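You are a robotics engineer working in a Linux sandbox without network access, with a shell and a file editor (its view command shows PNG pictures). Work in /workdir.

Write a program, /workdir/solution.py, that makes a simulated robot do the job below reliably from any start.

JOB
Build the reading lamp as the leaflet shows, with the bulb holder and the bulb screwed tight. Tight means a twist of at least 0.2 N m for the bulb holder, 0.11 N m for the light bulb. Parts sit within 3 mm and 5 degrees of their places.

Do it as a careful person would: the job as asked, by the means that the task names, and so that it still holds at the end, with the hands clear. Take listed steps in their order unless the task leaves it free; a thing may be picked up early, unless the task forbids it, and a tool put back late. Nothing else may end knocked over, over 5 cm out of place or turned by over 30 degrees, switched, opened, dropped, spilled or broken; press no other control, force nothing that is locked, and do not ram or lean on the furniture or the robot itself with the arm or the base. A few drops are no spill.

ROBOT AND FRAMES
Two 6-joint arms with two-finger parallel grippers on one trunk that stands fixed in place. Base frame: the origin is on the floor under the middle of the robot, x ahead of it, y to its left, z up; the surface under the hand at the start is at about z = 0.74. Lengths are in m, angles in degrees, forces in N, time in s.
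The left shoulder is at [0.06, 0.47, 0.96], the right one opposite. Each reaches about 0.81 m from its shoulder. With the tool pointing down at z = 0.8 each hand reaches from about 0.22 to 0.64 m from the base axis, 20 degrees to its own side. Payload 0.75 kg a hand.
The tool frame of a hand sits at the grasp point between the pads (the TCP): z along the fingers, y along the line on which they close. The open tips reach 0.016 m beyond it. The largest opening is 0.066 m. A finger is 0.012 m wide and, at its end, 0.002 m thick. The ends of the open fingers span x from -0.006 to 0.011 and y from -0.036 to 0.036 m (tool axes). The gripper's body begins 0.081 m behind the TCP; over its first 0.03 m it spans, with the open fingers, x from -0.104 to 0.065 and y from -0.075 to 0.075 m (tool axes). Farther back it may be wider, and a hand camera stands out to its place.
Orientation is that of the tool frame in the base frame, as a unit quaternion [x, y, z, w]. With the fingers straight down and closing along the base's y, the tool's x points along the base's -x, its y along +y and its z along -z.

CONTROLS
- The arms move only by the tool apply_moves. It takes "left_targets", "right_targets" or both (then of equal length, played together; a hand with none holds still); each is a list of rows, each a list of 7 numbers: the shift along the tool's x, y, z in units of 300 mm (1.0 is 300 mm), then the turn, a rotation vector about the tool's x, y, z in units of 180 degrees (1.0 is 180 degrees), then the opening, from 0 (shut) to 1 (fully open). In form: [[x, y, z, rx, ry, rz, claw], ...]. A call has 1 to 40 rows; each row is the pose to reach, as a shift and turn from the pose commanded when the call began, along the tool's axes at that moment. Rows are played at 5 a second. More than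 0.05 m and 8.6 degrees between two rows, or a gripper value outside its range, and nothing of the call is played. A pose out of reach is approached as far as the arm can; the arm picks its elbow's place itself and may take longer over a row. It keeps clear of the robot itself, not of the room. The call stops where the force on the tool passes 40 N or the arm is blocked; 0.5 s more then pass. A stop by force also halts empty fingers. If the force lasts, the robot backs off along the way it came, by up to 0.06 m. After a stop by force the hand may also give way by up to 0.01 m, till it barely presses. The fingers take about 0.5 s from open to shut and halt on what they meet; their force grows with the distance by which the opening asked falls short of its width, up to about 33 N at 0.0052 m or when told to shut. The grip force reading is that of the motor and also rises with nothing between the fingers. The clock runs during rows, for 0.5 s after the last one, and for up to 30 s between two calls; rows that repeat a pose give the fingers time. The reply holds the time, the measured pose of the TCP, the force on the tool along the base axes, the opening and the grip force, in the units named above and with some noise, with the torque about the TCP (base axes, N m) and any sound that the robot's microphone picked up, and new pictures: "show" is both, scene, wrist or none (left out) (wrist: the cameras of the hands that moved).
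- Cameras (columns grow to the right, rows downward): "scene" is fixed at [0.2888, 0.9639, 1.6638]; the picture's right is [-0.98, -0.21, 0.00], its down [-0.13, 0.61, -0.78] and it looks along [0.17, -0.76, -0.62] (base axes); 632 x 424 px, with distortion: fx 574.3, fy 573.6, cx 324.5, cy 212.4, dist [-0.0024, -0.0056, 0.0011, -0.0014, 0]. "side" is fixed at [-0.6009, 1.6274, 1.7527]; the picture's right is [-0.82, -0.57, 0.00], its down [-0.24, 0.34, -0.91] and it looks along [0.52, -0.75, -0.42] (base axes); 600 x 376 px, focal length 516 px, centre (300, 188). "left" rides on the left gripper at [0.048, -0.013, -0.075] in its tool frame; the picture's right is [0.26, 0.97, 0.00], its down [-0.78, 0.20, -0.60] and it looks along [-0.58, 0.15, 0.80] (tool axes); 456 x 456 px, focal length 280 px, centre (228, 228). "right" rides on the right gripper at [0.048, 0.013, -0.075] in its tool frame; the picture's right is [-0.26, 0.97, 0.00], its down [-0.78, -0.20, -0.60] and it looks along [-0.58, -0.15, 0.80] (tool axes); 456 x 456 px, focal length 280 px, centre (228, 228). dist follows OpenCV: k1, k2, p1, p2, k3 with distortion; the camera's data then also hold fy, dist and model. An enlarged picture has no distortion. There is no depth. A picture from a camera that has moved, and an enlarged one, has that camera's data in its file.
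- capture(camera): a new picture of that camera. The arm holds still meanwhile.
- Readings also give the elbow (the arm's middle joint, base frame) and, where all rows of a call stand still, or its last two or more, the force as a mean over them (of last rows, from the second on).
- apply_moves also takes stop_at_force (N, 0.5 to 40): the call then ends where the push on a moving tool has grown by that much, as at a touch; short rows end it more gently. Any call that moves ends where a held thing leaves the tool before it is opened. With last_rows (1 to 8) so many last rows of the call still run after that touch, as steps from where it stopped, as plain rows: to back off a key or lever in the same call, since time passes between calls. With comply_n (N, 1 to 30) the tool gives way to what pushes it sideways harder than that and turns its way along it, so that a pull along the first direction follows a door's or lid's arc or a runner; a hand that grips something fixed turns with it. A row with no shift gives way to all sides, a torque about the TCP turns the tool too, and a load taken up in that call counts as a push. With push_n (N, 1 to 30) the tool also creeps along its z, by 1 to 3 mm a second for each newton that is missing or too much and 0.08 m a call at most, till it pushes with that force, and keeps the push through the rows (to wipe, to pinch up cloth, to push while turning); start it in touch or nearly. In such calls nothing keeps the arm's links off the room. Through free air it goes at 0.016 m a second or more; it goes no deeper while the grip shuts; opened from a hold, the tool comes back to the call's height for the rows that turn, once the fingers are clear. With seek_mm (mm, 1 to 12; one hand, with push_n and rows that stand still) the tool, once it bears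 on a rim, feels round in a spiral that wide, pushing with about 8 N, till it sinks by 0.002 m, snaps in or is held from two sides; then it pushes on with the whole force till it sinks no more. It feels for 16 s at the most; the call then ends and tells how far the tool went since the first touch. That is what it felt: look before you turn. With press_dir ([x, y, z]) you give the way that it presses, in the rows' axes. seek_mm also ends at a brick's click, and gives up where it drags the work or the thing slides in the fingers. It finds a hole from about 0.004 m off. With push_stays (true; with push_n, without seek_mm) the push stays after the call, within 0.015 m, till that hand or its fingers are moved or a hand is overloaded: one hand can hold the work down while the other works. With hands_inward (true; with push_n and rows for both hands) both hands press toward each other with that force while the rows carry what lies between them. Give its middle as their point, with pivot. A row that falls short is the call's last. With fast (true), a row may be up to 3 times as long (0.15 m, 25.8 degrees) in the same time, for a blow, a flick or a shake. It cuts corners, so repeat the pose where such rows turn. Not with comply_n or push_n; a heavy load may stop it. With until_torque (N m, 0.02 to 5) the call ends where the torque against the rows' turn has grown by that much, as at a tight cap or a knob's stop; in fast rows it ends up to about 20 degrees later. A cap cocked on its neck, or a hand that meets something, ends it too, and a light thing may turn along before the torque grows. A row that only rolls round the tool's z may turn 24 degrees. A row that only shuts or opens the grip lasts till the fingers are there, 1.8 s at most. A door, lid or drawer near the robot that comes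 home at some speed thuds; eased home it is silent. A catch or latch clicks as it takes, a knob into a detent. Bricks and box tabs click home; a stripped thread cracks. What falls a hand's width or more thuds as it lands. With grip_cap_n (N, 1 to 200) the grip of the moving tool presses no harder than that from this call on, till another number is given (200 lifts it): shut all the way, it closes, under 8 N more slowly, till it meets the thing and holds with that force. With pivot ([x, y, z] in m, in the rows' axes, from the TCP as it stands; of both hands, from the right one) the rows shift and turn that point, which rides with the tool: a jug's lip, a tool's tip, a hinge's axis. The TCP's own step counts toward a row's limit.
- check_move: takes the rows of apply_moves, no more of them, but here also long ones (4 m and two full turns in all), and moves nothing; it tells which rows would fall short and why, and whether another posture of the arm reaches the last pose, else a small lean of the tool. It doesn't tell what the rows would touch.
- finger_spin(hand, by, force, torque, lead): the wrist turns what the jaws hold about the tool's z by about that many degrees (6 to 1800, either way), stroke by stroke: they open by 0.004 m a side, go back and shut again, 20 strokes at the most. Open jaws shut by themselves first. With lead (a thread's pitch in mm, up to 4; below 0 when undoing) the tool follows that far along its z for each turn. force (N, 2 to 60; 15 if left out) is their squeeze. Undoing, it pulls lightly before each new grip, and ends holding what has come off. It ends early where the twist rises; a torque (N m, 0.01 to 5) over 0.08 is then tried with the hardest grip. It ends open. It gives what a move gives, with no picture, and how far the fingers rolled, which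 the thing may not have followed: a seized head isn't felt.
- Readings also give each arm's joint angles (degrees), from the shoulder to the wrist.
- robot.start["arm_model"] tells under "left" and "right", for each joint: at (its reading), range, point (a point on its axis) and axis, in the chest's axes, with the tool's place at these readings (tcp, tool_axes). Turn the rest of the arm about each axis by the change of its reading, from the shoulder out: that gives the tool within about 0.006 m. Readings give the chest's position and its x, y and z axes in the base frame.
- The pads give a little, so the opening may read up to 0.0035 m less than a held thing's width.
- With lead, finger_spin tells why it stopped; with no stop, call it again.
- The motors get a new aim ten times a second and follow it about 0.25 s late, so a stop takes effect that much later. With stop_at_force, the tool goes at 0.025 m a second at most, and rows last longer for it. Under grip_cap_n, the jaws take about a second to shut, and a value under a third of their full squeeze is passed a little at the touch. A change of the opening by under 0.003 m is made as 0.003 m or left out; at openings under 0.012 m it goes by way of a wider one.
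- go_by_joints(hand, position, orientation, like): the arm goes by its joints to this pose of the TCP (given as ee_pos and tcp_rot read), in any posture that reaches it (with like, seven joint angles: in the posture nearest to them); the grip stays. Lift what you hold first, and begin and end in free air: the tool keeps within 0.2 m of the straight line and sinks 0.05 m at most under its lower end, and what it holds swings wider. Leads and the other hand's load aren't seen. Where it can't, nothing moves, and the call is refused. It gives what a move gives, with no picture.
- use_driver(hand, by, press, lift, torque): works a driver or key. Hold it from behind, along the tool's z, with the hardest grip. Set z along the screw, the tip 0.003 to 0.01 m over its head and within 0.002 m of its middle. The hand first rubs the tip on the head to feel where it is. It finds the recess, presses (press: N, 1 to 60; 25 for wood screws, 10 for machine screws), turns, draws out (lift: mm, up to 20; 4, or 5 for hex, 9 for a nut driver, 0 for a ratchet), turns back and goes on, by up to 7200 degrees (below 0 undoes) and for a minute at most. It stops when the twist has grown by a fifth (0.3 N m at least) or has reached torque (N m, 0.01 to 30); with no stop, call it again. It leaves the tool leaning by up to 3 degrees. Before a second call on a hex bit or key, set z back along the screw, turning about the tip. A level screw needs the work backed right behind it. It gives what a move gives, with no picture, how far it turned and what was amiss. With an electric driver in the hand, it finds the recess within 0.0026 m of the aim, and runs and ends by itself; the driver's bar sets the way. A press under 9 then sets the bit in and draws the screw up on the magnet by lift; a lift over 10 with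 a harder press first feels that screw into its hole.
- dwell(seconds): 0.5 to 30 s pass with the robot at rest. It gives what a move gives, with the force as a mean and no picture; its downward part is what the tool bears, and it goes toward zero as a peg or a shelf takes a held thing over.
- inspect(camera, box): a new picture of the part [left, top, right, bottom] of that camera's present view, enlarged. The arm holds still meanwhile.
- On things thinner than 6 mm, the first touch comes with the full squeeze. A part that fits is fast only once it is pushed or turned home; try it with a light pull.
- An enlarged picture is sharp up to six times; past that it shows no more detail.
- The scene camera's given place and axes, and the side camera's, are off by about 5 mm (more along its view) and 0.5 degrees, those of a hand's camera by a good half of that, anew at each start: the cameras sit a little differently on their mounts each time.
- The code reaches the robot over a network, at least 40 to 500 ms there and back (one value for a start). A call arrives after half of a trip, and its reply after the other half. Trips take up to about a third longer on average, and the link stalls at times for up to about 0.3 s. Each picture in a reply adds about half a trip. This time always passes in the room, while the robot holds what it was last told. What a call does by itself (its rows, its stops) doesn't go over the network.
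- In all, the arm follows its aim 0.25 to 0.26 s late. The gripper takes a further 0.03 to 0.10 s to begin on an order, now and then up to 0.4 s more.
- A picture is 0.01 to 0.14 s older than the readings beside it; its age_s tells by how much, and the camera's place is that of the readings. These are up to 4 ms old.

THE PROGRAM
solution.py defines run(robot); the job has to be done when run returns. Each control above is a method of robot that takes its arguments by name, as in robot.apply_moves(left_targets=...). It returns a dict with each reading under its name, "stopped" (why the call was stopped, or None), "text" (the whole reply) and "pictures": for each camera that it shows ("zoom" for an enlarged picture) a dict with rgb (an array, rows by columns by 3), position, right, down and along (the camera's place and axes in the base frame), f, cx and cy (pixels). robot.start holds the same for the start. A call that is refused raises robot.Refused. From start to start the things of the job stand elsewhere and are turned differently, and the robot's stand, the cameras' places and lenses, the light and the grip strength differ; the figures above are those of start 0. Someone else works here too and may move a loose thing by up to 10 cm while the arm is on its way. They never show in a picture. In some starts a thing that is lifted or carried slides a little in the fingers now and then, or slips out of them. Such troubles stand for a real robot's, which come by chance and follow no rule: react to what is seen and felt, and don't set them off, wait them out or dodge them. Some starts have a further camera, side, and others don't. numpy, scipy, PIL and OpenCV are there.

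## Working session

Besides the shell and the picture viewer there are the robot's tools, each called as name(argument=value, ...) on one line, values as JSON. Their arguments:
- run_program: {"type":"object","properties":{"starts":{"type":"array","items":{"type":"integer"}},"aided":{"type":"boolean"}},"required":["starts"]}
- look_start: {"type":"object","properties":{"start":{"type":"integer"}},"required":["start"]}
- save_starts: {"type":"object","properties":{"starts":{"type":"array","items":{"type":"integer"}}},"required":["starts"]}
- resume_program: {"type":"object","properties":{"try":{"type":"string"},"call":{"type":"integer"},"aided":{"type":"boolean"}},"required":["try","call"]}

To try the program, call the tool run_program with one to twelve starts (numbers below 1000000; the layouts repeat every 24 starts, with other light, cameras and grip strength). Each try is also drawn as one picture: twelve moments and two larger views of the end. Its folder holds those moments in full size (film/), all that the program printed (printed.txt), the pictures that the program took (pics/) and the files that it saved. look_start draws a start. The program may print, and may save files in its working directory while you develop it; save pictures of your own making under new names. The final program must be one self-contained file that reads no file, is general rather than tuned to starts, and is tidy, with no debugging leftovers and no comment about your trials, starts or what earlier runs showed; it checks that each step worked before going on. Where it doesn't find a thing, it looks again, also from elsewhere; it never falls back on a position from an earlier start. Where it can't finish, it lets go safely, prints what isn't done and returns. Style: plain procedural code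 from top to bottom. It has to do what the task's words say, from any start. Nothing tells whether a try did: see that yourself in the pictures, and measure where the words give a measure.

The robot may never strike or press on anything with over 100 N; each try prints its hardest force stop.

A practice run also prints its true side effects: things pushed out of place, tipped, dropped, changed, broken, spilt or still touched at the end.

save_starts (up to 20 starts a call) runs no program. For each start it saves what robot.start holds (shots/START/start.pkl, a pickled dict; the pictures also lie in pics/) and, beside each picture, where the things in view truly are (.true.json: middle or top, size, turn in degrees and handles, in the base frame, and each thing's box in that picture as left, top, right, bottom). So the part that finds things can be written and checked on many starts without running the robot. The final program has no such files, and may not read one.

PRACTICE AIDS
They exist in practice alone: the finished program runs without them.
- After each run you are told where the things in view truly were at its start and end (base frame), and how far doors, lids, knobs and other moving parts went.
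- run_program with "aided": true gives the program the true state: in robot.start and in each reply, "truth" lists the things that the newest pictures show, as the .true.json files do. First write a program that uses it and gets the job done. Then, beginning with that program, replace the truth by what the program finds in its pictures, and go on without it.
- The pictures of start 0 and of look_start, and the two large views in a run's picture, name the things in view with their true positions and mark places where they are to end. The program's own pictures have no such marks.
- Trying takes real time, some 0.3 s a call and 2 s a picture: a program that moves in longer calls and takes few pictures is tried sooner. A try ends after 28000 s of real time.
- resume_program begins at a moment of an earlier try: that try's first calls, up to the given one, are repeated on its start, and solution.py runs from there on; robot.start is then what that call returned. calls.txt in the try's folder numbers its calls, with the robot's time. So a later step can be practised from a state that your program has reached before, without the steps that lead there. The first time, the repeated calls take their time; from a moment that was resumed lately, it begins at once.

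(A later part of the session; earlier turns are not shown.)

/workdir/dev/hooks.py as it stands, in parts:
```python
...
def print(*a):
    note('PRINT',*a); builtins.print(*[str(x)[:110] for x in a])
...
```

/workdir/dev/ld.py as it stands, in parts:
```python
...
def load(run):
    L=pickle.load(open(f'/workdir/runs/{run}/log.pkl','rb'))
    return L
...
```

resume_program(try="032_start17", call=465, aided=true)

```text
start 17: the program ran to its end; ended at 1053 s after 94 calls; force stops 0; side effects: none; picture: runs/037_start17/film.png
truly, at the start (base frame, m): lamp foot middle [0.549, -0.069, 0.823], turned -56.0 degrees; brass collar middle [0.57, 0.198, 0.752], turned 0.0 degrees; cherry ball middle [0.67, 0.287, 0.764], turned 0.0 degrees; brass ring middle [0.47, 0.198, 0.751], turned 0.0 degrees; marble drum middle [0.67, 0.197, 0.758], turned 0.0 degrees; brass ring middle [0.57, 0.288, 0.751], turned 0.0 degrees; cherry cone middle [0.47, 0.288, 0.76], turned 0.0 degrees; brass dish middle [0.451, -0.315, 0.753], turned 3.0 degrees; opal sleeve middle [0.531, -0.31, 0.794], turned 3.0 degrees; lamp shade middle [0.647, -0.353, 0.775], turned 3.0 degrees; bulb holder middle [0.532, -0.41, 0.763], turned 3.0 degrees; light bulb middle [0.467, -0.414, 0.779], turned 3.0 degrees; grey bead tray middle [0.57, 0.243, 0.747], turned -90.0 degrees; grey shade tray middle [0.569, -0.358, 0.752], turned -87.0 degrees
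truly, at the end (base frame, m): lamp foot middle [0.294, -0.089, 0.823], turned -33.0 degrees; brass collar middle [0.294, -0.089, 0.776], turned -41.0 degrees; cherry ball middle [0.293, -0.089, 0.8], turned -52.0 degrees; brass ring middle [0.294, -0.088, 0.823], turned -27.0 degrees; marble drum middle [0.294, -0.089, 0.84], turned -45.0 degrees; brass ring middle [0.294, -0.088, 0.858], turned -51.0 degrees; cherry cone middle [0.294, -0.088, 0.877], turned -48.0 degrees; brass dish middle [0.294, -0.089, 0.898], turned 34.0 degrees; opal sleeve middle [0.531, -0.31, 0.794], turned 3.0 degrees; lamp shade middle [0.647, -0.353, 0.775], turned 3.0 degrees; bulb holder middle [0.294, -0.089, 0.912], turned 21.0 degrees; light bulb middle [0.566, -0.349, 0.759], turned -166.0 degrees; grey shade tray middle [0.569, -0.358, 0.752], turned -87.0 degrees; divider middle [0.385, 0.543, 0.784], turned -90.0 degrees; brass finial middle [0.275, 0.53, 0.754], turned 0.0 degrees; divider middle [0.385, 0.591, 0.784], turned -90.0 degrees
Looking again, as dropped for practice.
Looking again, as the bulb cannot be reached.
Looking again, as the bulb cannot be reached.
Looking again, as the bulb cannot be reached.
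Looking again, as the bulb cannot be reached.
Looking again, as the bulb cannot be reached.
Looking again, as the bulb cannot be reached.
Looking again, as the bulb cannot be reached.
Looking again, as the bulb cannot be reached.
Looking again, as the bulb cannot be reached.
Traceback (most recent call last):
  File "solution.py", line 1698, in run
    dev_begin(robot); build()
                      ~~~~~^^
  File "solution.py", line 1610, in build
    add_part(hand, kind, seat * MM)
    ~~~~~~~~^^^^^^^^^^^^^^^^^^^^^^^
  File "solution.py", line 1579, in add_part
    raise Trouble(f"the {kind} could not be put in its place")
<run_path>.Trouble: the bulb could not be put in its place
```

```bash
cd /workdir; cut -c1-250 runs/037_start17/notes.txt
```

```text
  #465 ===== bulb
  #469 refit bulb 0.8053 [ 0.4641 -0.4127  0.7504] [-0.0001  0.0002  0.0004] [0. 0. 1.]
  #471 refit bulb 0.8248 [ 0.4641 -0.4128  0.7501] [ 0.     -0.0001 -0.0004] [0. 0. 1.]
  #481 held bulb 0.7004 [-0.      0.0003 -0.0003] tilt [-0.3328  0.2188] 0.0304
  #481 lean -0.3781 [ 0.0013 -0.0001  0.0094]
  #482 TRUE {'name': 'light bulb', 'centre': [0.467, -0.414, 0.81], 'yaw': 3.0, 'tilt': 0, 'foot_top_z': [0.781, 0.84]}
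  #486 TRUE {'name': 'light bulb', 'centre': [0.566, -0.349, 0.759], 'yaw': -166.0, 'tilt': 75, 'foot_top_z': [0.733, 0.785]}
  #486 PRINT Looking again, as dropped for practice.
  #491 found bulb [ 0.459 -0.41   0.75 ] [ 0.5501 -0.3618  0.75  ]
  #491 lost 0.4762 [ 0.5729 -0.3245  0.752 ] [-0.1699 -0.9633  0.2079]
  #495 studied bulb [(0.74, array([ 0.28, -0.93,  0.25])), (0.74, array([ 0.28, -0.93,  0.25])), (0.74, array([ 0.28, -0.93,  0.25])), (0.56, array([ 0.1 , -0.86,  0.51]))] 0.3138
  #495 PRINT Looking again, as the bulb cannot be reached.
  #499 lost 0.6356 [ 0.5566 -0.3567  0.75  ] [0. 0. 1.]
  #503 studied bulb [(0.76, array([ 0.28, -0.93,  0.24])), (0.76, array([ 0.28, -0.93,  0.24])), (0.76, array([ 0.28, -0.93,  0.24])), (0.6, array([ 0.11, -0.87,  0.49]))] 0.3333
  #503 PRINT Looking again, as the bulb cannot be reached.
  #507 lost 0.6117 [ 0.5565 -0.3566  0.75  ] [0. 0. 1.]
  #511 studied bulb [(0.74, array([ 0.28, -0.93,  0.24])), (0.74, array([ 0.28, -0.93,  0.23])), (0.74, array([ 0.28, -0.93,  0.23])), (0.59, array([ 0.1 , -0.86,  0.49]))] 0.3188
  #511 PRINT Looking again, as the bulb cannot be reached.
  #515 lost 0.6269 [ 0.5564 -0.3564  0.75  ] [0. 0. 1.]
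  #519 studied bulb [(0.71, array([ 0.28, -0.93,  0.23])), (0.71, array([ 0.28, -0.93,  0.23])), (0.71, array([ 0.28, -0.93,  0.23])), (0.71, array([ 0.28, -0.93,  0.23]))] 0.3174
  #519 PRINT Looking again, as the bulb cannot be reached.
  #523 lost 0.6348 [ 0.5566 -0.3564  0.75  ] [0. 0. 1.]
  #527 studied bulb [(0.76, array([ 0.28, -0.93,  0.24])), (0.76, array([ 0.28, -0.93,  0.24])), (0.76, array([ 0.28, -0.93,  0.24])), (0.76, array([ 0.29, -0.93,  0.24]))] 0.3398
  #527 PRINT Looking again, as the bulb cannot be reached.
  #531 lost 0.6491 [ 0.5562 -0.3564  0.75  ] [0. 0. 1.]
  #535 studied bulb [(0.77, array([ 0.28, -0.93,  0.24])), (0.77, array([ 0.28, -0.93,  0.24])), (0.77, array([ 0.28, -0.93,  0.24])), (0.77, array([ 0.28, -0.93,  0.24]))] 0.3402
  #535 PRINT Looking again, as the bulb cannot be reached.
  #539 lost 0.6255 [ 0.5567 -0.3566  0.75  ] [0. 0. 1.]
  #543 studied bulb [(0.67, array([ 0.28, -0.92,  0.26])), (0.67, array([ 0.28, -0.93,  0.26])), (0.67, array([ 0.28, -0.92,  0.26])), (0.56, array([ 0.09, -0.85,  0.51]))] 0.3122
  #543 PRINT Looking again, as the bulb cannot be reached.
  #547 lost 0.6569 [ 0.5568 -0.3566  0.75  ] [0. 0. 1.]
  #551 studied bulb [(0.67, array([ 0.28, -0.93,  0.23])), (0.66, array([ 0.28, -0.93,  0.23])), (0.66, array([ 0.28, -0.93,  0.23])), (0.56, array([ 0.09, -0.86,  0.51]))] 0.313
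  #551 PRINT Looking again, as the bulb cannot be reached.
  #555 lost 0.6393 [ 0.5566 -0.3563  0.75  ] [0. 0. 1.]
  #559 studied bulb [(0.71, array([ 0.28, -0.93,  0.25])), (0.7, array([ 0.28, -0.93,  0.25])), (0.7, array([ 0.28, -0.93,  0.24])), (0.7, array([ 0.28, -0.93,  0.24]))] 0.3145
  #559 PRINT Looking again, as the bulb cannot be reached.
```

```bash
cd /workdir/dev; python3 - <<'E'
import json,glob,numpy as np,cv2
im=np.full((1000,1600,3),255,np.uint8)
def px(x,y): return (int(800-y*1000),int(1000-x*1000))
names=set()
for s in range(24):
    seen=set()
    for f in glob.glob(f'../shots/{s}/pics/*.true.json'):
        for t in json.load(open(f))['things']:
            names.add(t['name'])
            c=np.array(t['centre'][:2]); a=np.radians(t['yaw']); R=np.array([[np.cos(a),-np.sin(a)],[np.sin(a),np.cos(a)]])
            P=[c+R@(np.array(t['size'][:2])/2*k) for k in ([1,1],[1,-1],[-1,-1],[-1,1])]
            col=(255,0,0) if 'tray' in t['name'] else (0,0,255) if 'foot' in t['name'] else (0,150,0)
            cv2.polylines(im,[np.array([px(*p) for p in P])],True,col,1)
for x in np.arange(0,1,.1):
    cv2.line(im,px(x,-.8),px(x,.8),(200,200,200),1); cv2.putText(im,'%.1f'%x,px(x,.79),0,.5,(0,0,0))
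for y in np.arange(-.7,.8,.1):
    cv2.line(im,px(0,y),px(1,y),(200,200,200),1); cv2.putText(im,'%.1f'%y,px(.02,y),0,.5,(0,0,0))
print(names)
sc=cv2.imread(glob.glob('../shots/17/pics/*scene.png')[0]); im[:424,:632]=cv2.addWeighted(sc,1,sc,0,0) if 0 else im[:424,:632]
cv2.imwrite('a.png',im)
E
```

```text
{'bulb holder', 'grey shade tray', 'light bulb', 'cherry cone', 'brass ring', 'lamp foot', 'lamp shade', 'brass finial', 'spindle', 'divider', 'brass dish', 'grey bead tray', 'brass collar', 'opal sleeve', 'cherry ball', 'marble drum'}
```

View /workdir/dev/a.png

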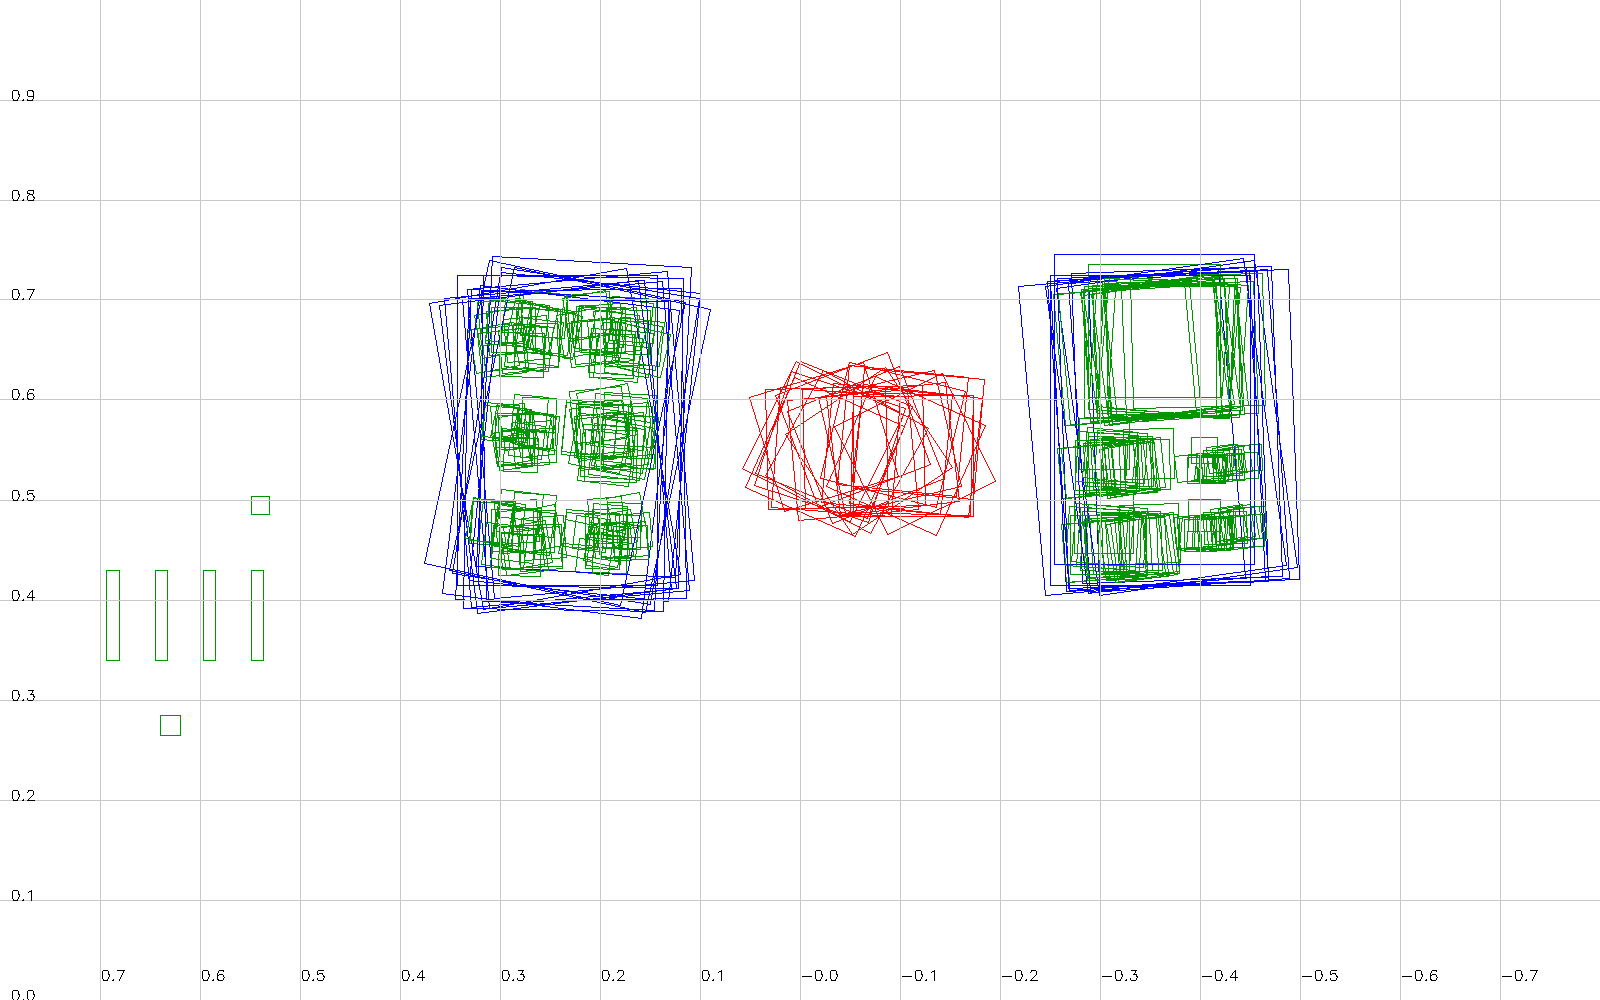

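View /workdir/runs/037_start17/film.png

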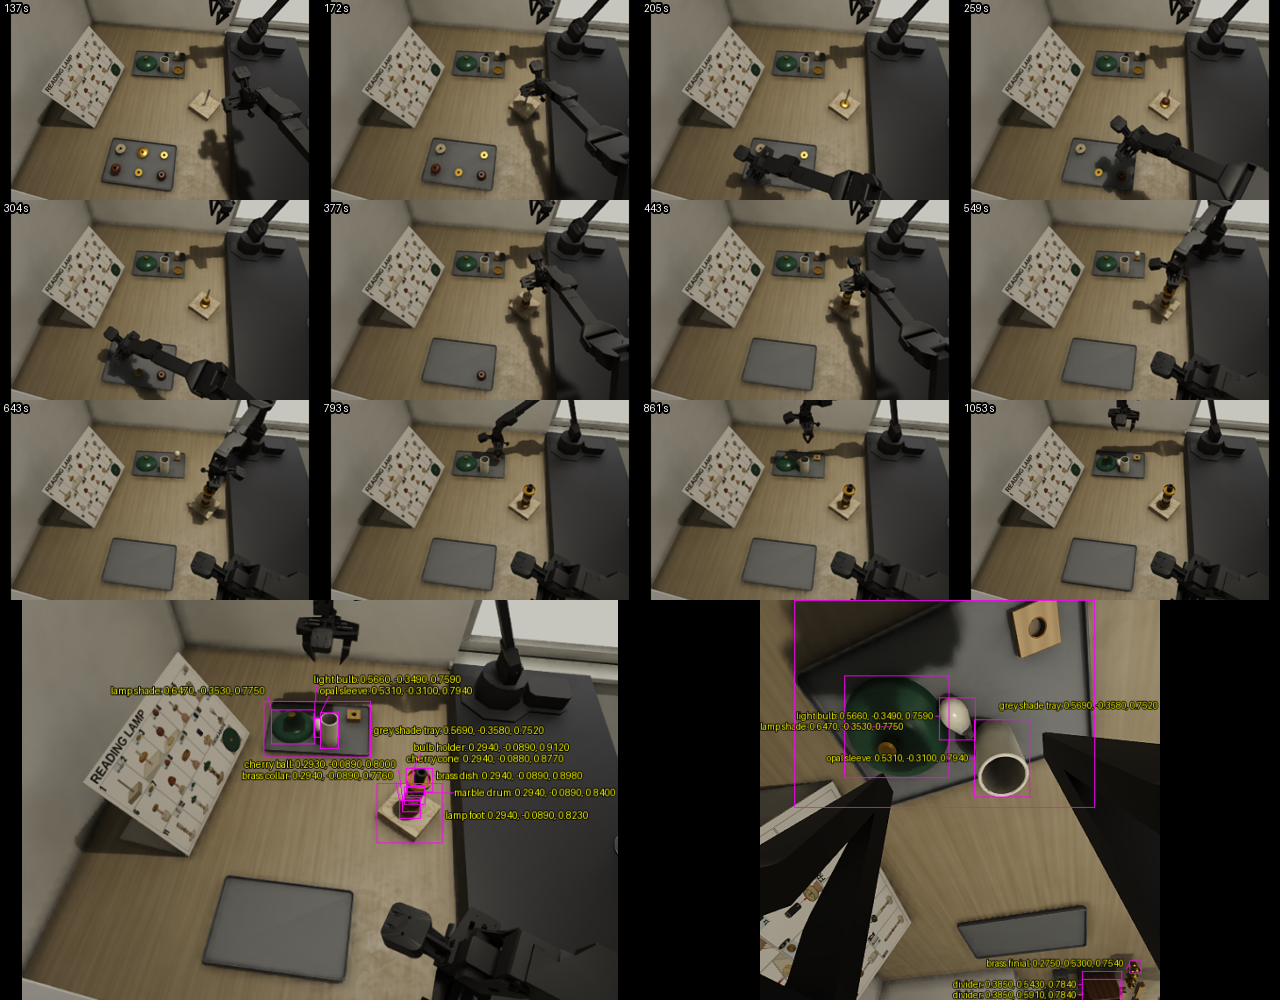

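```bash
cd /workdir; ls; wc -l src/*.py
```

```text
__pycache__
dev
pics
runs
shots
solution.py
src
src_v1
src_v2
src_v3
src_v4
start0
   63 src/00_head.py
   86 src/10_kin.py
  148 src/20_motion.py
  223 src/30_vision.py
  164 src/35_search.py
   93 src/40_calib.py
  104 src/45_travel.py
  165 src/50_survey.py
  196 src/60_handling.py
  259 src/70_build.py
  138 src/90_run.py
 1639 total
```

```bash
cd /workdir; cat src/00_head.py src/10_kin.py src/20_motion.py src/30_vision.py
```

```text
"""Build the reading lamp of the leaflet.

The arms first calibrate themselves by looking at the parts from several postures. The right hand then
slides the foot to where both hands reach it from above. Part by part, a hand finds the part, picks it
up, measures how it lies in the fingers, and sets it on the lamp; holder and bulb are screwed tight.
"""
import math
from collections import Counter

import cv2
import numpy as np
from scipy.linalg import block_diag
from scipy.spatial import ConvexHull
from scipy.spatial.transform import Rotation

MM = 0.001
UP = np.array([0.0, 0.0, 1.0])
TABLE = 0.74
TRAY = TABLE + 6 * MM
HANDS = ("left", "right")
FULL_OPEN = 0.066
ERRORS = 15  # of an arm: joint offsets (6), the camera's shift and turn (6), the gripper's shift (3)
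KINDS = {"left": ["collar", "ball", "ring", "drum", "ring", "cone"], "right": ["dish", "holder", "bulb", "sleeve", "shade"]}

# The leaflet's order, and the height of each part's underside above the table (mm).
STEPS = [("collar", 30), ("ball", 42.1), ("ring", 78.3), ("drum", 88.4), ("ring", 112.6), ("cone", 122.8), ("dish", 151),
         ("holder", 155), ("bulb", 175.5), ("sleeve", 155), ("shade", 223)]

# Half sections (radius, height in mm) of the round parts, anticlockwise from the underside.
BORE = 5.5
SECTION = {
    "rod": [(0, 30), (5, 30), (5, 155), (4, 156), (4, 166), (3, 167), (0, 167)],
    "collar": [(BORE, 0), (26, 0), (26, 8), (21, 10), (14, 11.5), (BORE, 12)],
    "ball": [(BORE, 0)] + [(22 * math.cos(a), 18 + 22 * math.sin(a)) for a in np.linspace(-0.958, 0.958, 9)] + [(BORE, 36)],
    "ring": [(BORE, 0), (16, 0), (17, 1), (17, 9), (16, 10), (BORE, 10)],
    "drum": [(BORE, 0), (20.5, 0), (22, 1.5), (22, 22.5), (20.5, 24), (BORE, 24)],
    "cone": [(BORE, 0), (21, 0), (21, 11), (12, 28), (BORE, 28)],
    "dish": [(BORE, 0), (29.5, 0), (29.5, 14), (26.5, 14), (26.5, 4), (BORE, 4)],
    "holder": [(0, 0), (12.6, 0), (13, 33), (12, 34), (8.3, 34), (7.3, 33), (7.3, 14), (0, 14)],
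    "bulb": [(0, 0), (6.8, 0), (6.8, 14), (9, 14), (12.2, 25), (15.4, 34), (16, 41), (15, 48), (11, 55), (5.4, 58.8), (0, 59)],
    "sleeve": [(22, 0), (25, 0), (25, 96), (22, 96)],
    "shade": [(0, 0), (66, 0), (63, 7.4), (57, 14), (43, 24.5), (24, 29), (5, 30.6), (5, 39), (10, 40), (10, 54), (7, 57), (0, 57)],
    "slab": [(0, 0), (60, 0), (60, 30), (0, 30)],  # square, not round
}

# The tilts at which parts lie when they have fallen over (degrees).
FALLEN = {"ball": (50, 70, 90), "drum": (90,), "cone": (90, 118), "holder": (90,), "bulb": (78, 102), "sleeve": (90,)}

# A finger in the tool's axes (x, y behind the pad's tip, z in mm): its corners, and the edges that its camera sees.
FINGER = [(-1.3, 0, 16.4), (8.4, 0, 16.4), (-1.3, 1.9, 16.4), (8.4, 1.9, 16.4),
          (-26.4, 6.9, -53.6), (22.4, 6.9, -53.6), (-26.4, 33, -53.6), (22.4, 33, -53.6)]
FINGER_EDGES = [(0, 4, 0.03, 0.5), (0, 1, 0.15, 0.85), (3, 7, 0.03, 0.3)]  # corners, and the stretch between them

# Materials, and their colours as ranges of log(red/green), log(green/blue) and log(green), less those of the table.
MATERIAL = {"collar": "brass", "ring": "brass", "dish": "brass", "ball": "cherry", "cone": "cherry", "drum": "pale",
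            "rod": "steel", "slab": "pale", "sleeve": "pale", "bulb": "pale", "holder": "black", "shade": "green"}
COLOUR = {"brass": [[(-0.1, 0.35), (0.35, 1.6), (-1.8, 1)], [(-0.2, 0.2), (-0.2, 1), (0.58, 2)]],
          "cherry": [[(0.2, 0.7), (-0.1, 0.5), (-2.6, -0.6)]], "pale": [[(-0.05, 0.06), (-0.1, 0.1), (-1.2, 0.5)]],
          "steel": [[(-0.15, 0.02), (-0.25, 0.02), (-1.6, 0.5)]], "black": [[(-0.2, 0.05), (-0.3, 0.05), (-4, -1.4)]],
          "green": [[(-1, -0.3), (-0.05, 0.45), (-2.2, -0.3)]]}
WORK_AREA = np.array([[0.17, -0.66], [0.8, 0.5]])

state = {}


# ---------------------------------------------------------------- kinematics

def unit(v):
    return np.asarray(v, float) / np.linalg.norm(v)


def turned(rotvec):
    return cv2.Rodrigues(np.asarray(rotvec, float))[0]


def turn_of(R):
    return Rotation.from_matrix(R).as_rotvec()


def attitude(azimuth, tilt, roll=0.0):
    """Tool axes with the fingers leaning from straight down toward an azimuth (degrees)."""
    return Rotation.from_euler("ZYZ", [azimuth, 180 - tilt, roll], degrees=True).as_matrix()


def load_arm(start, hand):
    model, real = start["arm_model"][hand], [0, 1, 3, 4, 5, 6]
    chest = np.array(start["chest position"])
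    tcp = np.array(model["tcp"]) + chest
    axes = Rotation.from_matrix(np.array(model["tool_axes"]).T).as_matrix()
    camera = start["pictures"][hand]
    return {
        "real": real, "at": np.radians(model["at"])[real], "range": np.radians(model["range"])[real],
        "axis": [unit(model["axis"][j]) for j in real], "point": np.array(model["point"])[real] + chest,
        "tcp": tcp, "axes": axes,
        "camera_at": axes.T @ (camera["position"] - tcp), "camera_axes": axes.T @ camera_axes(camera),
        "lens": (camera["rgb"].shape[0], camera["f"]), "tint": np.zeros(3, np.float32),
        "errors": np.zeros(ERRORS), "mount": (np.zeros(6), np.eye(6) * 1e5), "opening": 1.0, "command": None,
        "held": None, "taken_at": None, "moments": [],
    }


def camera_axes(picture):
    return Rotation.from_matrix(np.array([picture["right"], picture["down"], picture["along"]]).T).as_matrix()


def chain(hand, q):
    """Tool position and axes, joint axes and joint points at the joint angles q."""
    arm = state[hand]
    R, shift, axes, points = np.eye(3), np.zeros(3), [], []
    for axis, point, angle in zip(arm["axis"], arm["point"], q - arm["at"]):
        axes.append(R @ axis)
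        points.append(R @ point + shift)
        R = R @ turned(axis * angle)
        shift = points[-1] - R @ point
    return R @ arm["tcp"] + shift, R @ arm["axes"], np.array(axes), np.array(points)


def solve_joints(hand, p, R, q):
    """Joint angles near q that put the tool at p, R."""
    q = np.array(q, float)
    for _ in range(80):
        at, axes_now, axes, points = chain(hand, q)
        miss = np.r_[p - at, turn_of(R @ axes_now.T)]
        if np.abs(miss).max() < 1e-6:
            break
        J = np.vstack([np.cross(axes, at - points).T, axes.T])
        step = np.linalg.solve(J.T @ J + 1e-6 * np.eye(6), J.T @ miss)
        q += step * min(1.0, 0.3 / np.abs(step).max())
    return q


def true_tool(hand, q, errors=None):
    """Where the tool really is when the joints read q."""
    errors = state[hand]["errors"] if errors is None else errors
    p, R = chain(hand, q + errors[:6])[:2]
    return p + R @ errors[12:], R


def true_joints(hand, p, R, q):
    """The joint readings near q at which the tool really is at p, R."""
    errors = state[hand]["errors"]
    return solve_joints(hand, p - R @ errors[12:], R, q + errors[:6]) - errors[:6]


def true_camera(hand, q, errors=None):
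    arm = state[hand]
    errors = arm["errors"] if errors is None else errors
    p, R = true_tool(hand, q, errors)
    return p + R @ (arm["camera_at"] + errors[6:9]), R @ turned(errors[9:12]) @ arm["camera_axes"]


# ---------------------------------------------------------------- moving

class Trouble(Exception):
    """A step that cannot be finished as planned."""


# Half width of each joint's friction band (the shoulder's grows with its load), and the joints' stiffness (N m/rad).
FRICTION = np.radians([0.17, 1.2, 0.42, 0.15, 0.22, 0.2])
STIFFNESS = np.array([140, 190, 210, 30, 40, 14])


def call(name, **arguments):
    try:
        reply = getattr(state["robot"], name)(**arguments)
    except state["robot"].Refused as refusal:
        raise Trouble(f"the robot refused a move ({refusal})") from None
    state["reading"].update({key: value for key, value in reply.items() if key != "pictures"})
    return reply


def joints(hand):
    """The joint angles as read, refined by the finer reading of the tool's pose."""
    reading = state["reading"]
    coarse = np.radians(reading[hand + "_joint angles"])[state[hand]["real"]]
    R = Rotation.from_quat(reading[hand + "_tcp_rot"]).as_matrix()
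    return solve_joints(hand, np.array(reading[hand + "_ee_pos"]), R, coarse)


def tool(hand):
    return true_tool(hand, joints(hand))


def opening(hand):
    return state["reading"][hand + "_gripper_width"]


def bearing(hand, p):
    """The azimuth of p as seen from the hand's shoulder."""
    away = np.asarray(p) - state[hand]["point"][1]
    return math.degrees(math.atan2(away[1], away[0]))


def heading(azimuth):
    return np.array([math.cos(math.radians(azimuth)), math.sin(math.radians(azimuth)), 0])


def posture(hand, p, R):
    """Joint readings that put the tool at p, R with the elbow up, or None if that is out of easy reach."""
    arm = state[hand]
    wrist = p - 0.2 * R[:, 2]
    if np.linalg.norm(wrist - arm["point"][1]) > 0.594:
        return None
    for pitch in (70, -30):
        q = np.radians([bearing(hand, wrist) * arm["axis"][0][2], 20, 85, 0, pitch, 0])
        _, R0, axes, _ = chain(hand, q)
        q[5] = turn_of(R @ R0.T) @ axes[5]
        q = (true_joints(hand, p, R, q) + np.pi) % (2 * np.pi) - np.pi
        inside = (q > arm["range"][:, 0] + 0.07).all() and (q < arm["range"][:, 1] - 0.07).all()
        if inside and abs(q[3]) < np.radians(100) and np.linalg.norm(true_tool(hand, q)[0] - p) < MM:
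            return q
    return None


def sag_and_friction(hand, q):
    """What to add to the command against gravity, and against friction in the way of motion."""
    p, R, axes, points = chain(hand, q)
    weights = [((points[1] + points[2]) / 2, 7.8), ((points[2] + points[4]) / 2, 7.8), (p - 0.13 * R[:, 2], 8.8)]
    shoulder, elbow = (sum(np.cross(at - points[j], -weight * UP) @ axes[j] for at, weight in weights[j - 1:]) for j in (1, 2))
    return -np.radians([0, 0.19 * shoulder, 0.09 * elbow, 0, 0, 0]), FRICTION * [1, 0.45 + 0.07 * abs(shoulder), 1, 1, 1, 1]


def holding_at(hand, q, push=0.0):
    """The joint command that keeps the arm at q, pressing down with a force (N)."""
    p, _, axes, points = chain(hand, q)
    return q + sag_and_friction(hand, q)[0] - np.cross(axes, p - points) @ UP * push / STIFFNESS


def heed(hand, reply):
    """After a stop, or where a move falls short, the robot holds the hand where it is."""
    if reply["stopped"] or "out of reach" in reply["text"]:
        state[hand]["command"] = chain(hand, holding_at(hand, joints(hand)))[:2]
        raise Trouble(f"the {hand} arm {reply['stopped'] or 'fell short'}")


def play(hand, commands):
    """Send joint commands as rows, and keep track of the commanded pose."""
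    arm = state[hand]
    for first in range(0, len(commands), 40):
        p0, R0 = arm["command"]
        poses = [chain(hand, q)[:2] for q in commands[first:first + 40]]
        rows = [np.r_[R0.T @ (p - p0) / 0.3, turn_of(R0.T @ R) / np.pi, arm["opening"]].tolist() for p, R in poses]
        reply = call("apply_moves", **{hand + "_targets": rows})
        arm["command"] = poses[-1]
        heed(hand, reply)


def swing_to(hand, q):
    """Go through free air by the joints; this also makes the commanded pose known exactly."""
    p, R = chain(hand, holding_at(hand, q))[:2]
    reply = call("go_by_joints", hand=hand, position=p.tolist(), orientation=Rotation.from_matrix(R).as_quat().tolist(),
                 like=np.insert(np.degrees(q), 2, 0).tolist())
    state[hand]["command"] = p, R
    heed(hand, reply)


def glide(hand, p, R=None, step=0.012):
    """Go along a straight line, leading each moving joint by its friction and easing off at the end."""
    path = [joints(hand)]
    p0, R0 = true_tool(hand, path[0])
    turn = np.zeros(3) if R is None else turn_of(R @ R0.T)
    count = math.ceil(1.57 * max(np.linalg.norm(p - p0) / step, np.degrees(np.linalg.norm(turn)) / 4.5)) + 1
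    for share in 0.5 - 0.5 * np.cos(np.pi * np.arange(1, count + 1) / count):
        path.append(true_joints(hand, p0 + (p - p0) * share, turned(turn * share) @ R0, path[-1]))
    commands = []
    for i in range(1, count + 1):
        sag, friction = sag_and_friction(hand, path[i])
        way = np.clip((path[min(count, i + 2)] - path[max(0, i - 3)]) / np.radians(0.06), -1, 1)
        commands.append(path[i] + sag + friction * way)
    play(hand, commands + commands[-1:] * 2 + [path[-1] + sag])


def settle(hand, p, R, across=0.5 * MM, along=1.2 * MM, tries=6):
    """Glide to p, R until the hand is there within the given distances, sideways and in height."""
    for _ in range(tries):
        miss = tool(hand)[0] - p
        if math.hypot(miss[0], miss[1]) < across and abs(miss[2]) < along and np.linalg.norm(turn_of(R @ tool(hand)[1].T)) < 0.02:
            return
        glide(hand, p, R)


def turn_about(hand, q, pivot, axis, degrees, lead=0.0, push=0.0):
    """Turn the hand from q about a line, going along it by the lead for each turn; gives the new q."""
    p, R = true_tool(hand, q)
    commands = []
    for share in np.linspace(0, degrees / 360, math.ceil(abs(degrees) / 8) + 1):
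        turn = turned(axis * share * 2 * np.pi)
        q = true_joints(hand, pivot + turn @ (p - pivot) + axis * lead * share, turn @ R, q)
        commands.append(holding_at(hand, q, push))
    play(hand, commands)
    return q


def set_opening(hand, width, force=200):
    arm = state[hand]
    arm["opening"] = float(np.clip(width / FULL_OPEN, 0, 1))
    heed(hand, call("apply_moves", grip_cap_n=force, **{hand + "_targets": [[0, 0, 0, 0, 0, 0, arm["opening"]]] * 3}))


# ---------------------------------------------------------------- outlines in pictures

def make_view(hand, picture, reading):
    """A hand camera's picture together with the joint angles and the opening at which it was taken."""
    arm = state[hand]
    R = camera_axes(picture) @ arm["camera_axes"].T
    guess = np.radians(reading[hand + "_joint angles"])[arm["real"]]
    view = {"hand": hand, "q": solve_joints(hand, picture["position"] - R @ arm["camera_at"], R, guess),
            "opening": reading[hand + "_gripper_width"], "f": picture["f"],
            "centre": np.array([picture["cx"], picture["cy"]]) - 0.5,
            "image": cv2.GaussianBlur(np.asarray(picture["rgb"], np.float32), (0, 0), 0.8)}
    return placed_view(view)


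def placed_view(view):
    view["eye"], view["axes"] = true_camera(view["hand"], view["q"])
    view["tool"] = true_tool(view["hand"], view["q"])
    view["fingers"] = [ConvexHull(finger_corners(side, view["opening"], 1.2 * MM)).equations for side in (1, -1)]
    return view


def project(view, points):
    local = (points - view["eye"]) @ view["axes"]
    return view["centre"] + view["f"] * local[..., :2] / np.maximum(local[..., 2:], 1e-3)


def sample(image, pixels):
    flat = pixels.reshape(-1, pixels.shape[-2], 2).astype(np.float32)
    values = cv2.remap(image, flat[..., 0], flat[..., 1], cv2.INTER_LINEAR, borderMode=cv2.BORDER_REPLICATE)
    return values.reshape(pixels.shape[:-1] + image.shape[2:])


def in_frame(view, pixels, margin=3):
    rows, columns = view["image"].shape[:2]
    return (pixels > margin).all(-1) & (pixels < [columns - 1 - margin, rows - 1 - margin]).all(-1)


def thing(kind, p, R=None):
    """A part with the middle of its underside at p."""
    return {"kind": kind, "p": np.array(p, float), "R": np.eye(3) if R is None else R}


def without(parts, part):
    return [other for other in parts if other is not part]


def section(kind):
    return np.array(SECTION[kind], float) * MM


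def radius(kind):
    return section(kind)[:, 0].max()


def height(kind):
    return section(kind)[:, 1].max()


def round_outline(kind, eye, spacing):
    """Points and tangents (in the part's axes) of the silhouette and the sharp rims seen from the eye."""
    corners = section(kind)
    sides = np.roll(corners, -1, 0) - corners
    normals = np.c_[sides[:, 1], -sides[:, 0]] / np.linalg.norm(sides, axis=1)[:, None]
    away, bearing = math.hypot(eye[0], eye[1]) + 1e-9, math.atan2(eye[1], eye[0])
    points, tangents = [], []
    for i, (r, z) in enumerate(corners):
        before, after = normals[i - 1], normals[i]
        if r > 0:
            angle = np.linspace(0, 2 * np.pi, max(16, int(2 * np.pi * r / spacing)), endpoint=False)
            faces = [n[0] * (away * np.cos(angle) - r) + n[1] * (eye[2] - z) > 0 for n in (before, after)]
            convex = before[0] * after[1] - before[1] * after[0] > 0
            seen = ((faces[0] != faces[1]) & convex) | (faces[0] & faces[1] & (before @ after < 0.75))
            c, s = np.cos(angle[seen] + bearing), np.sin(angle[seen] + bearing)
            points.append(np.c_[r * c, r * s, np.full(len(c), z)])
            tangents.append(np.c_[-s, c, 0 * c])
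        grazing = (r * after[0] - after[1] * (eye[2] - z)) / (after[0] * away) if after[0] > 0.05 else 2
        if abs(grazing) < 1:
            count = int(np.linalg.norm(sides[i]) / spacing + 0.7)
            line = corners[i] + (np.arange(count)[:, None] + 0.5) / max(count, 1) * sides[i]
            for angle in (bearing + math.acos(grazing), bearing - math.acos(grazing)):
                c, s = math.cos(angle), math.sin(angle)
                points.append(np.c_[line[:, 0] * c, line[:, 0] * s, line[:, 1]])
                tangents.append(np.tile(unit([sides[i][0] * c, sides[i][0] * s, sides[i][1]]), (count, 1)))
    return np.vstack(points), np.vstack(tangents)


def slab_outline(eye, spacing):
    half, top = radius("slab"), height("slab")
    run = np.arange(-half + spacing, half - spacing / 2, spacing)[:, None]
    points, tangents = [], []
    for out in np.array([[1, 0, 0], [0, 1, 0], [-1, 0, 0], [0, -1, 0]], float):
        along = np.cross(UP, out)
        for z in (top, 0) if eye @ out > half else (top,):
            points.append(out * half + UP * z + run * along)
            tangents.append(np.tile(along, (len(run), 1)))
    return np.vstack(points), np.vstack(tangents)


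def hidden_by_part(part, points, eye):
    """Which of the points the part hides from the eye."""
    kind = part["kind"]
    if kind not in state["solids"]:
        solid = np.zeros((900, 460), np.uint8)
        cv2.fillPoly(solid, [np.round(section(kind) / MM * 5 * 16).astype(np.int32) + [0, 16 * 5]], 1, shift=4)
        state["solids"][kind] = cv2.erode(solid, np.ones((3, 3), np.uint8)) > 0
    start = (points - part["p"]) @ part["R"]
    ray = (eye - points) @ part["R"]
    ray /= np.linalg.norm(ray, axis=1)[:, None]
    wide = section(kind)[:, 0].max()
    flat = np.maximum((ray[:, :2] ** 2).sum(1), 1e-6)
    nearest = -(start[:, :2] * ray[:, :2]).sum(1) / flat
    half = wide / np.sqrt(flat)
    near, far = np.maximum(nearest - half, 0.8 * MM), np.clip(nearest + half, 0.8 * MM, 0.4)
    close = np.linalg.norm(start[:, :2] + nearest[:, None] * ray[:, :2], axis=1) < wide
    steps = near[close, None] + np.maximum(far - near, 0)[close, None] * np.linspace(0, 1, 60)
    local = start[close, None] + steps[..., None] * ray[close, None]
    row = np.clip(local[..., 2] / MM * 5 + 5.5, 0, 899).astype(int)
    column = np.clip(np.hypot(local[..., 0], local[..., 1]) / MM * 5 + 0.5, 0, 459).astype(int)
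    close[close] = state["solids"][kind][row, column].any(1)
    return close


def finger_corners(side, opening, grow=0.0):
    corners = np.array(FINGER, float) * MM
    corners += grow * np.sign(corners - corners[:4].mean(0) + [0, 0, 1 * MM])
    return (corners + [0, opening / 2, 0]) * [1, side, 1]


def hidden_by_fingers(view, points):
    hidden = np.zeros(len(points), bool)
    p, R = view["tool"]
    eye, local = (view["eye"] - p) @ R, (points - p) @ R
    for planes in view["fingers"]:
        a = planes[:, :3] @ eye + planes[:, 3]
        b = local @ planes[:, :3].T + planes[:, 3]
        cross = a / np.where(np.abs(a - b) < 1e-12, 1e-12, a - b)
        hidden |= np.where(b < a, cross, 0).max(1) < np.where(b > a, cross, 1).min(1)
    return hidden


def outline(parts, view, others=(), spacing=None):
    """The visible outline of the parts: points in the base frame, their pixels and the normals there."""
    points, tangents = [], []
    for part in parts:
        eye = (view["eye"] - part["p"]) @ part["R"]
        gap = spacing or max(0.6 * MM, radius(part["kind"]) / 25, 2 * np.linalg.norm(eye) / view["f"])
        local, along = slab_outline(eye, gap) if part["kind"] == "slab" else round_outline(part["kind"], eye, gap)
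        points.append(part["p"] + local @ part["R"].T)
        tangents.append(along @ part["R"].T)
    points, tangents = np.vstack(points), np.vstack(tangents)
    for part in list(parts) + list(others):
        keep = ~hidden_by_part(part, points, view["eye"])
        points, tangents = points[keep], tangents[keep]
    pixels = project(view, points)
    along = project(view, points + 1e-4 * tangents) - pixels
    normals = along[:, ::-1] * [1, -1] / (np.linalg.norm(along, axis=1)[:, None] + 1e-12)
    visible = in_frame(view, pixels) & ~hidden_by_fingers(view, points)
    return points, pixels, normals, visible


def find_edges(view, pixels, normals, reach):
    """For each outline point, how far along its normal the best edge lies, and how clear it is (0 to 1)."""
    step = max(0.5, reach / 16)
    offsets = np.arange(-round(reach / step) - 2, round(reach / step) + 3) * step
    line = pixels[:, None] + offsets[None, :, None] * normals[:, None]
    across = normals[:, None, ::-1] * [1, -1]
    colours = sum(sample(view["image"], line + k * across) for k in (-1.2, 0, 1.2)) / 3
    slope = (colours[:, 2:] - colours[:, :-2]) / (2 * step) / (colours.mean(1, keepdims=True) + 25)
    strength = np.linalg.norm(slope, axis=2)
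    middle, offsets = strength[:, 1:-1], offsets[2:-2]
    peak = (middle >= strength[:, :-2]) & (middle > strength[:, 2:])
    clear = middle ** 2 / (middle ** 2 + 0.04 ** 2)
    best = (peak * clear * middle ** 0.25 * np.exp(-(offsets / reach) ** 2)).argmax(1)
    rows = np.arange(len(pixels))
    a, b, c = (strength[rows, best + k] for k in (0, 1, 2))
    fine = np.clip((a - c) / np.minimum(2 * (a - 2 * b + c), -1e-9), -0.5, 0.5)
    return offsets[best] + fine * step, clear[rows, best] * peak[rows, best]


def moved(part, pivot, shift, rotvec):
    R = turned(rotvec)
    return thing(part["kind"], pivot + shift + R @ (part["p"] - pivot), R @ part["R"])


def middle_of(part):
    return part["p"] + part["R"][:, 2] * (section(part["kind"])[0, 1] + height(part["kind"])) / 2


def fit_outline(parts, views, spread, reaches, others=()):
    """Shift and turn the parts as one body till their outline lies on the edges in the views.

    spread: how far the body may be off (3 shifts, 3 turns); reaches: how far edges are sought (m), pass
    by pass. Gives the moved parts and the share of the outline that found an edge.
    """
    pivot, total, share = middle_of(parts[0]), np.zeros(6), 0.0
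    for reach in reaches:
        J, miss, clear, scale = [], [], [], []
        for view in views:
            points, pixels, normals, visible = outline(parts, view, others)
            if visible.sum() < 8:
                continue
            points, pixels, normals = points[visible], pixels[visible], normals[visible]
            per_m = view["f"] / np.median((points - view["eye"]) @ view["axes"][:, 2])
            span = max(reach * per_m, 1.5)
            offset, weight = find_edges(view, pixels, normals, span)
            pull = np.stack([((project(view, points + 1e-5 * e) - pixels) * normals).sum(1) for e in np.eye(3)], 1) / 1e-5
            J.append(np.c_[pull, np.cross(points - pivot, pull)])
            miss.append(offset)
            clear.append(weight)
            scale.append(np.full(len(offset), max(span / 4, 0.5)))
        if not J:
            return parts, 0.0
        J, miss, clear, scale = np.vstack(J), np.concatenate(miss), np.concatenate(clear), np.concatenate(scale)
        step = np.zeros(6)
        for soft in (4, 2, 1, 1, 1):
            w = clear / (1 + ((miss - J @ step) / (soft * scale)) ** 2) ** 2 / (2 * scale) ** 2
            step = np.linalg.solve((J.T * w) @ J + np.diag(1 / np.square(spread)), (J.T * w) @ miss - total / np.square(spread))
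        share = float(np.mean(clear * (np.abs(miss - J @ step) < 1.6 * scale)))
        parts = [moved(part, pivot, step[:3], step[3:]) for part in parts]
        pivot, total = pivot + step[:3], total + step
    return parts, share
```

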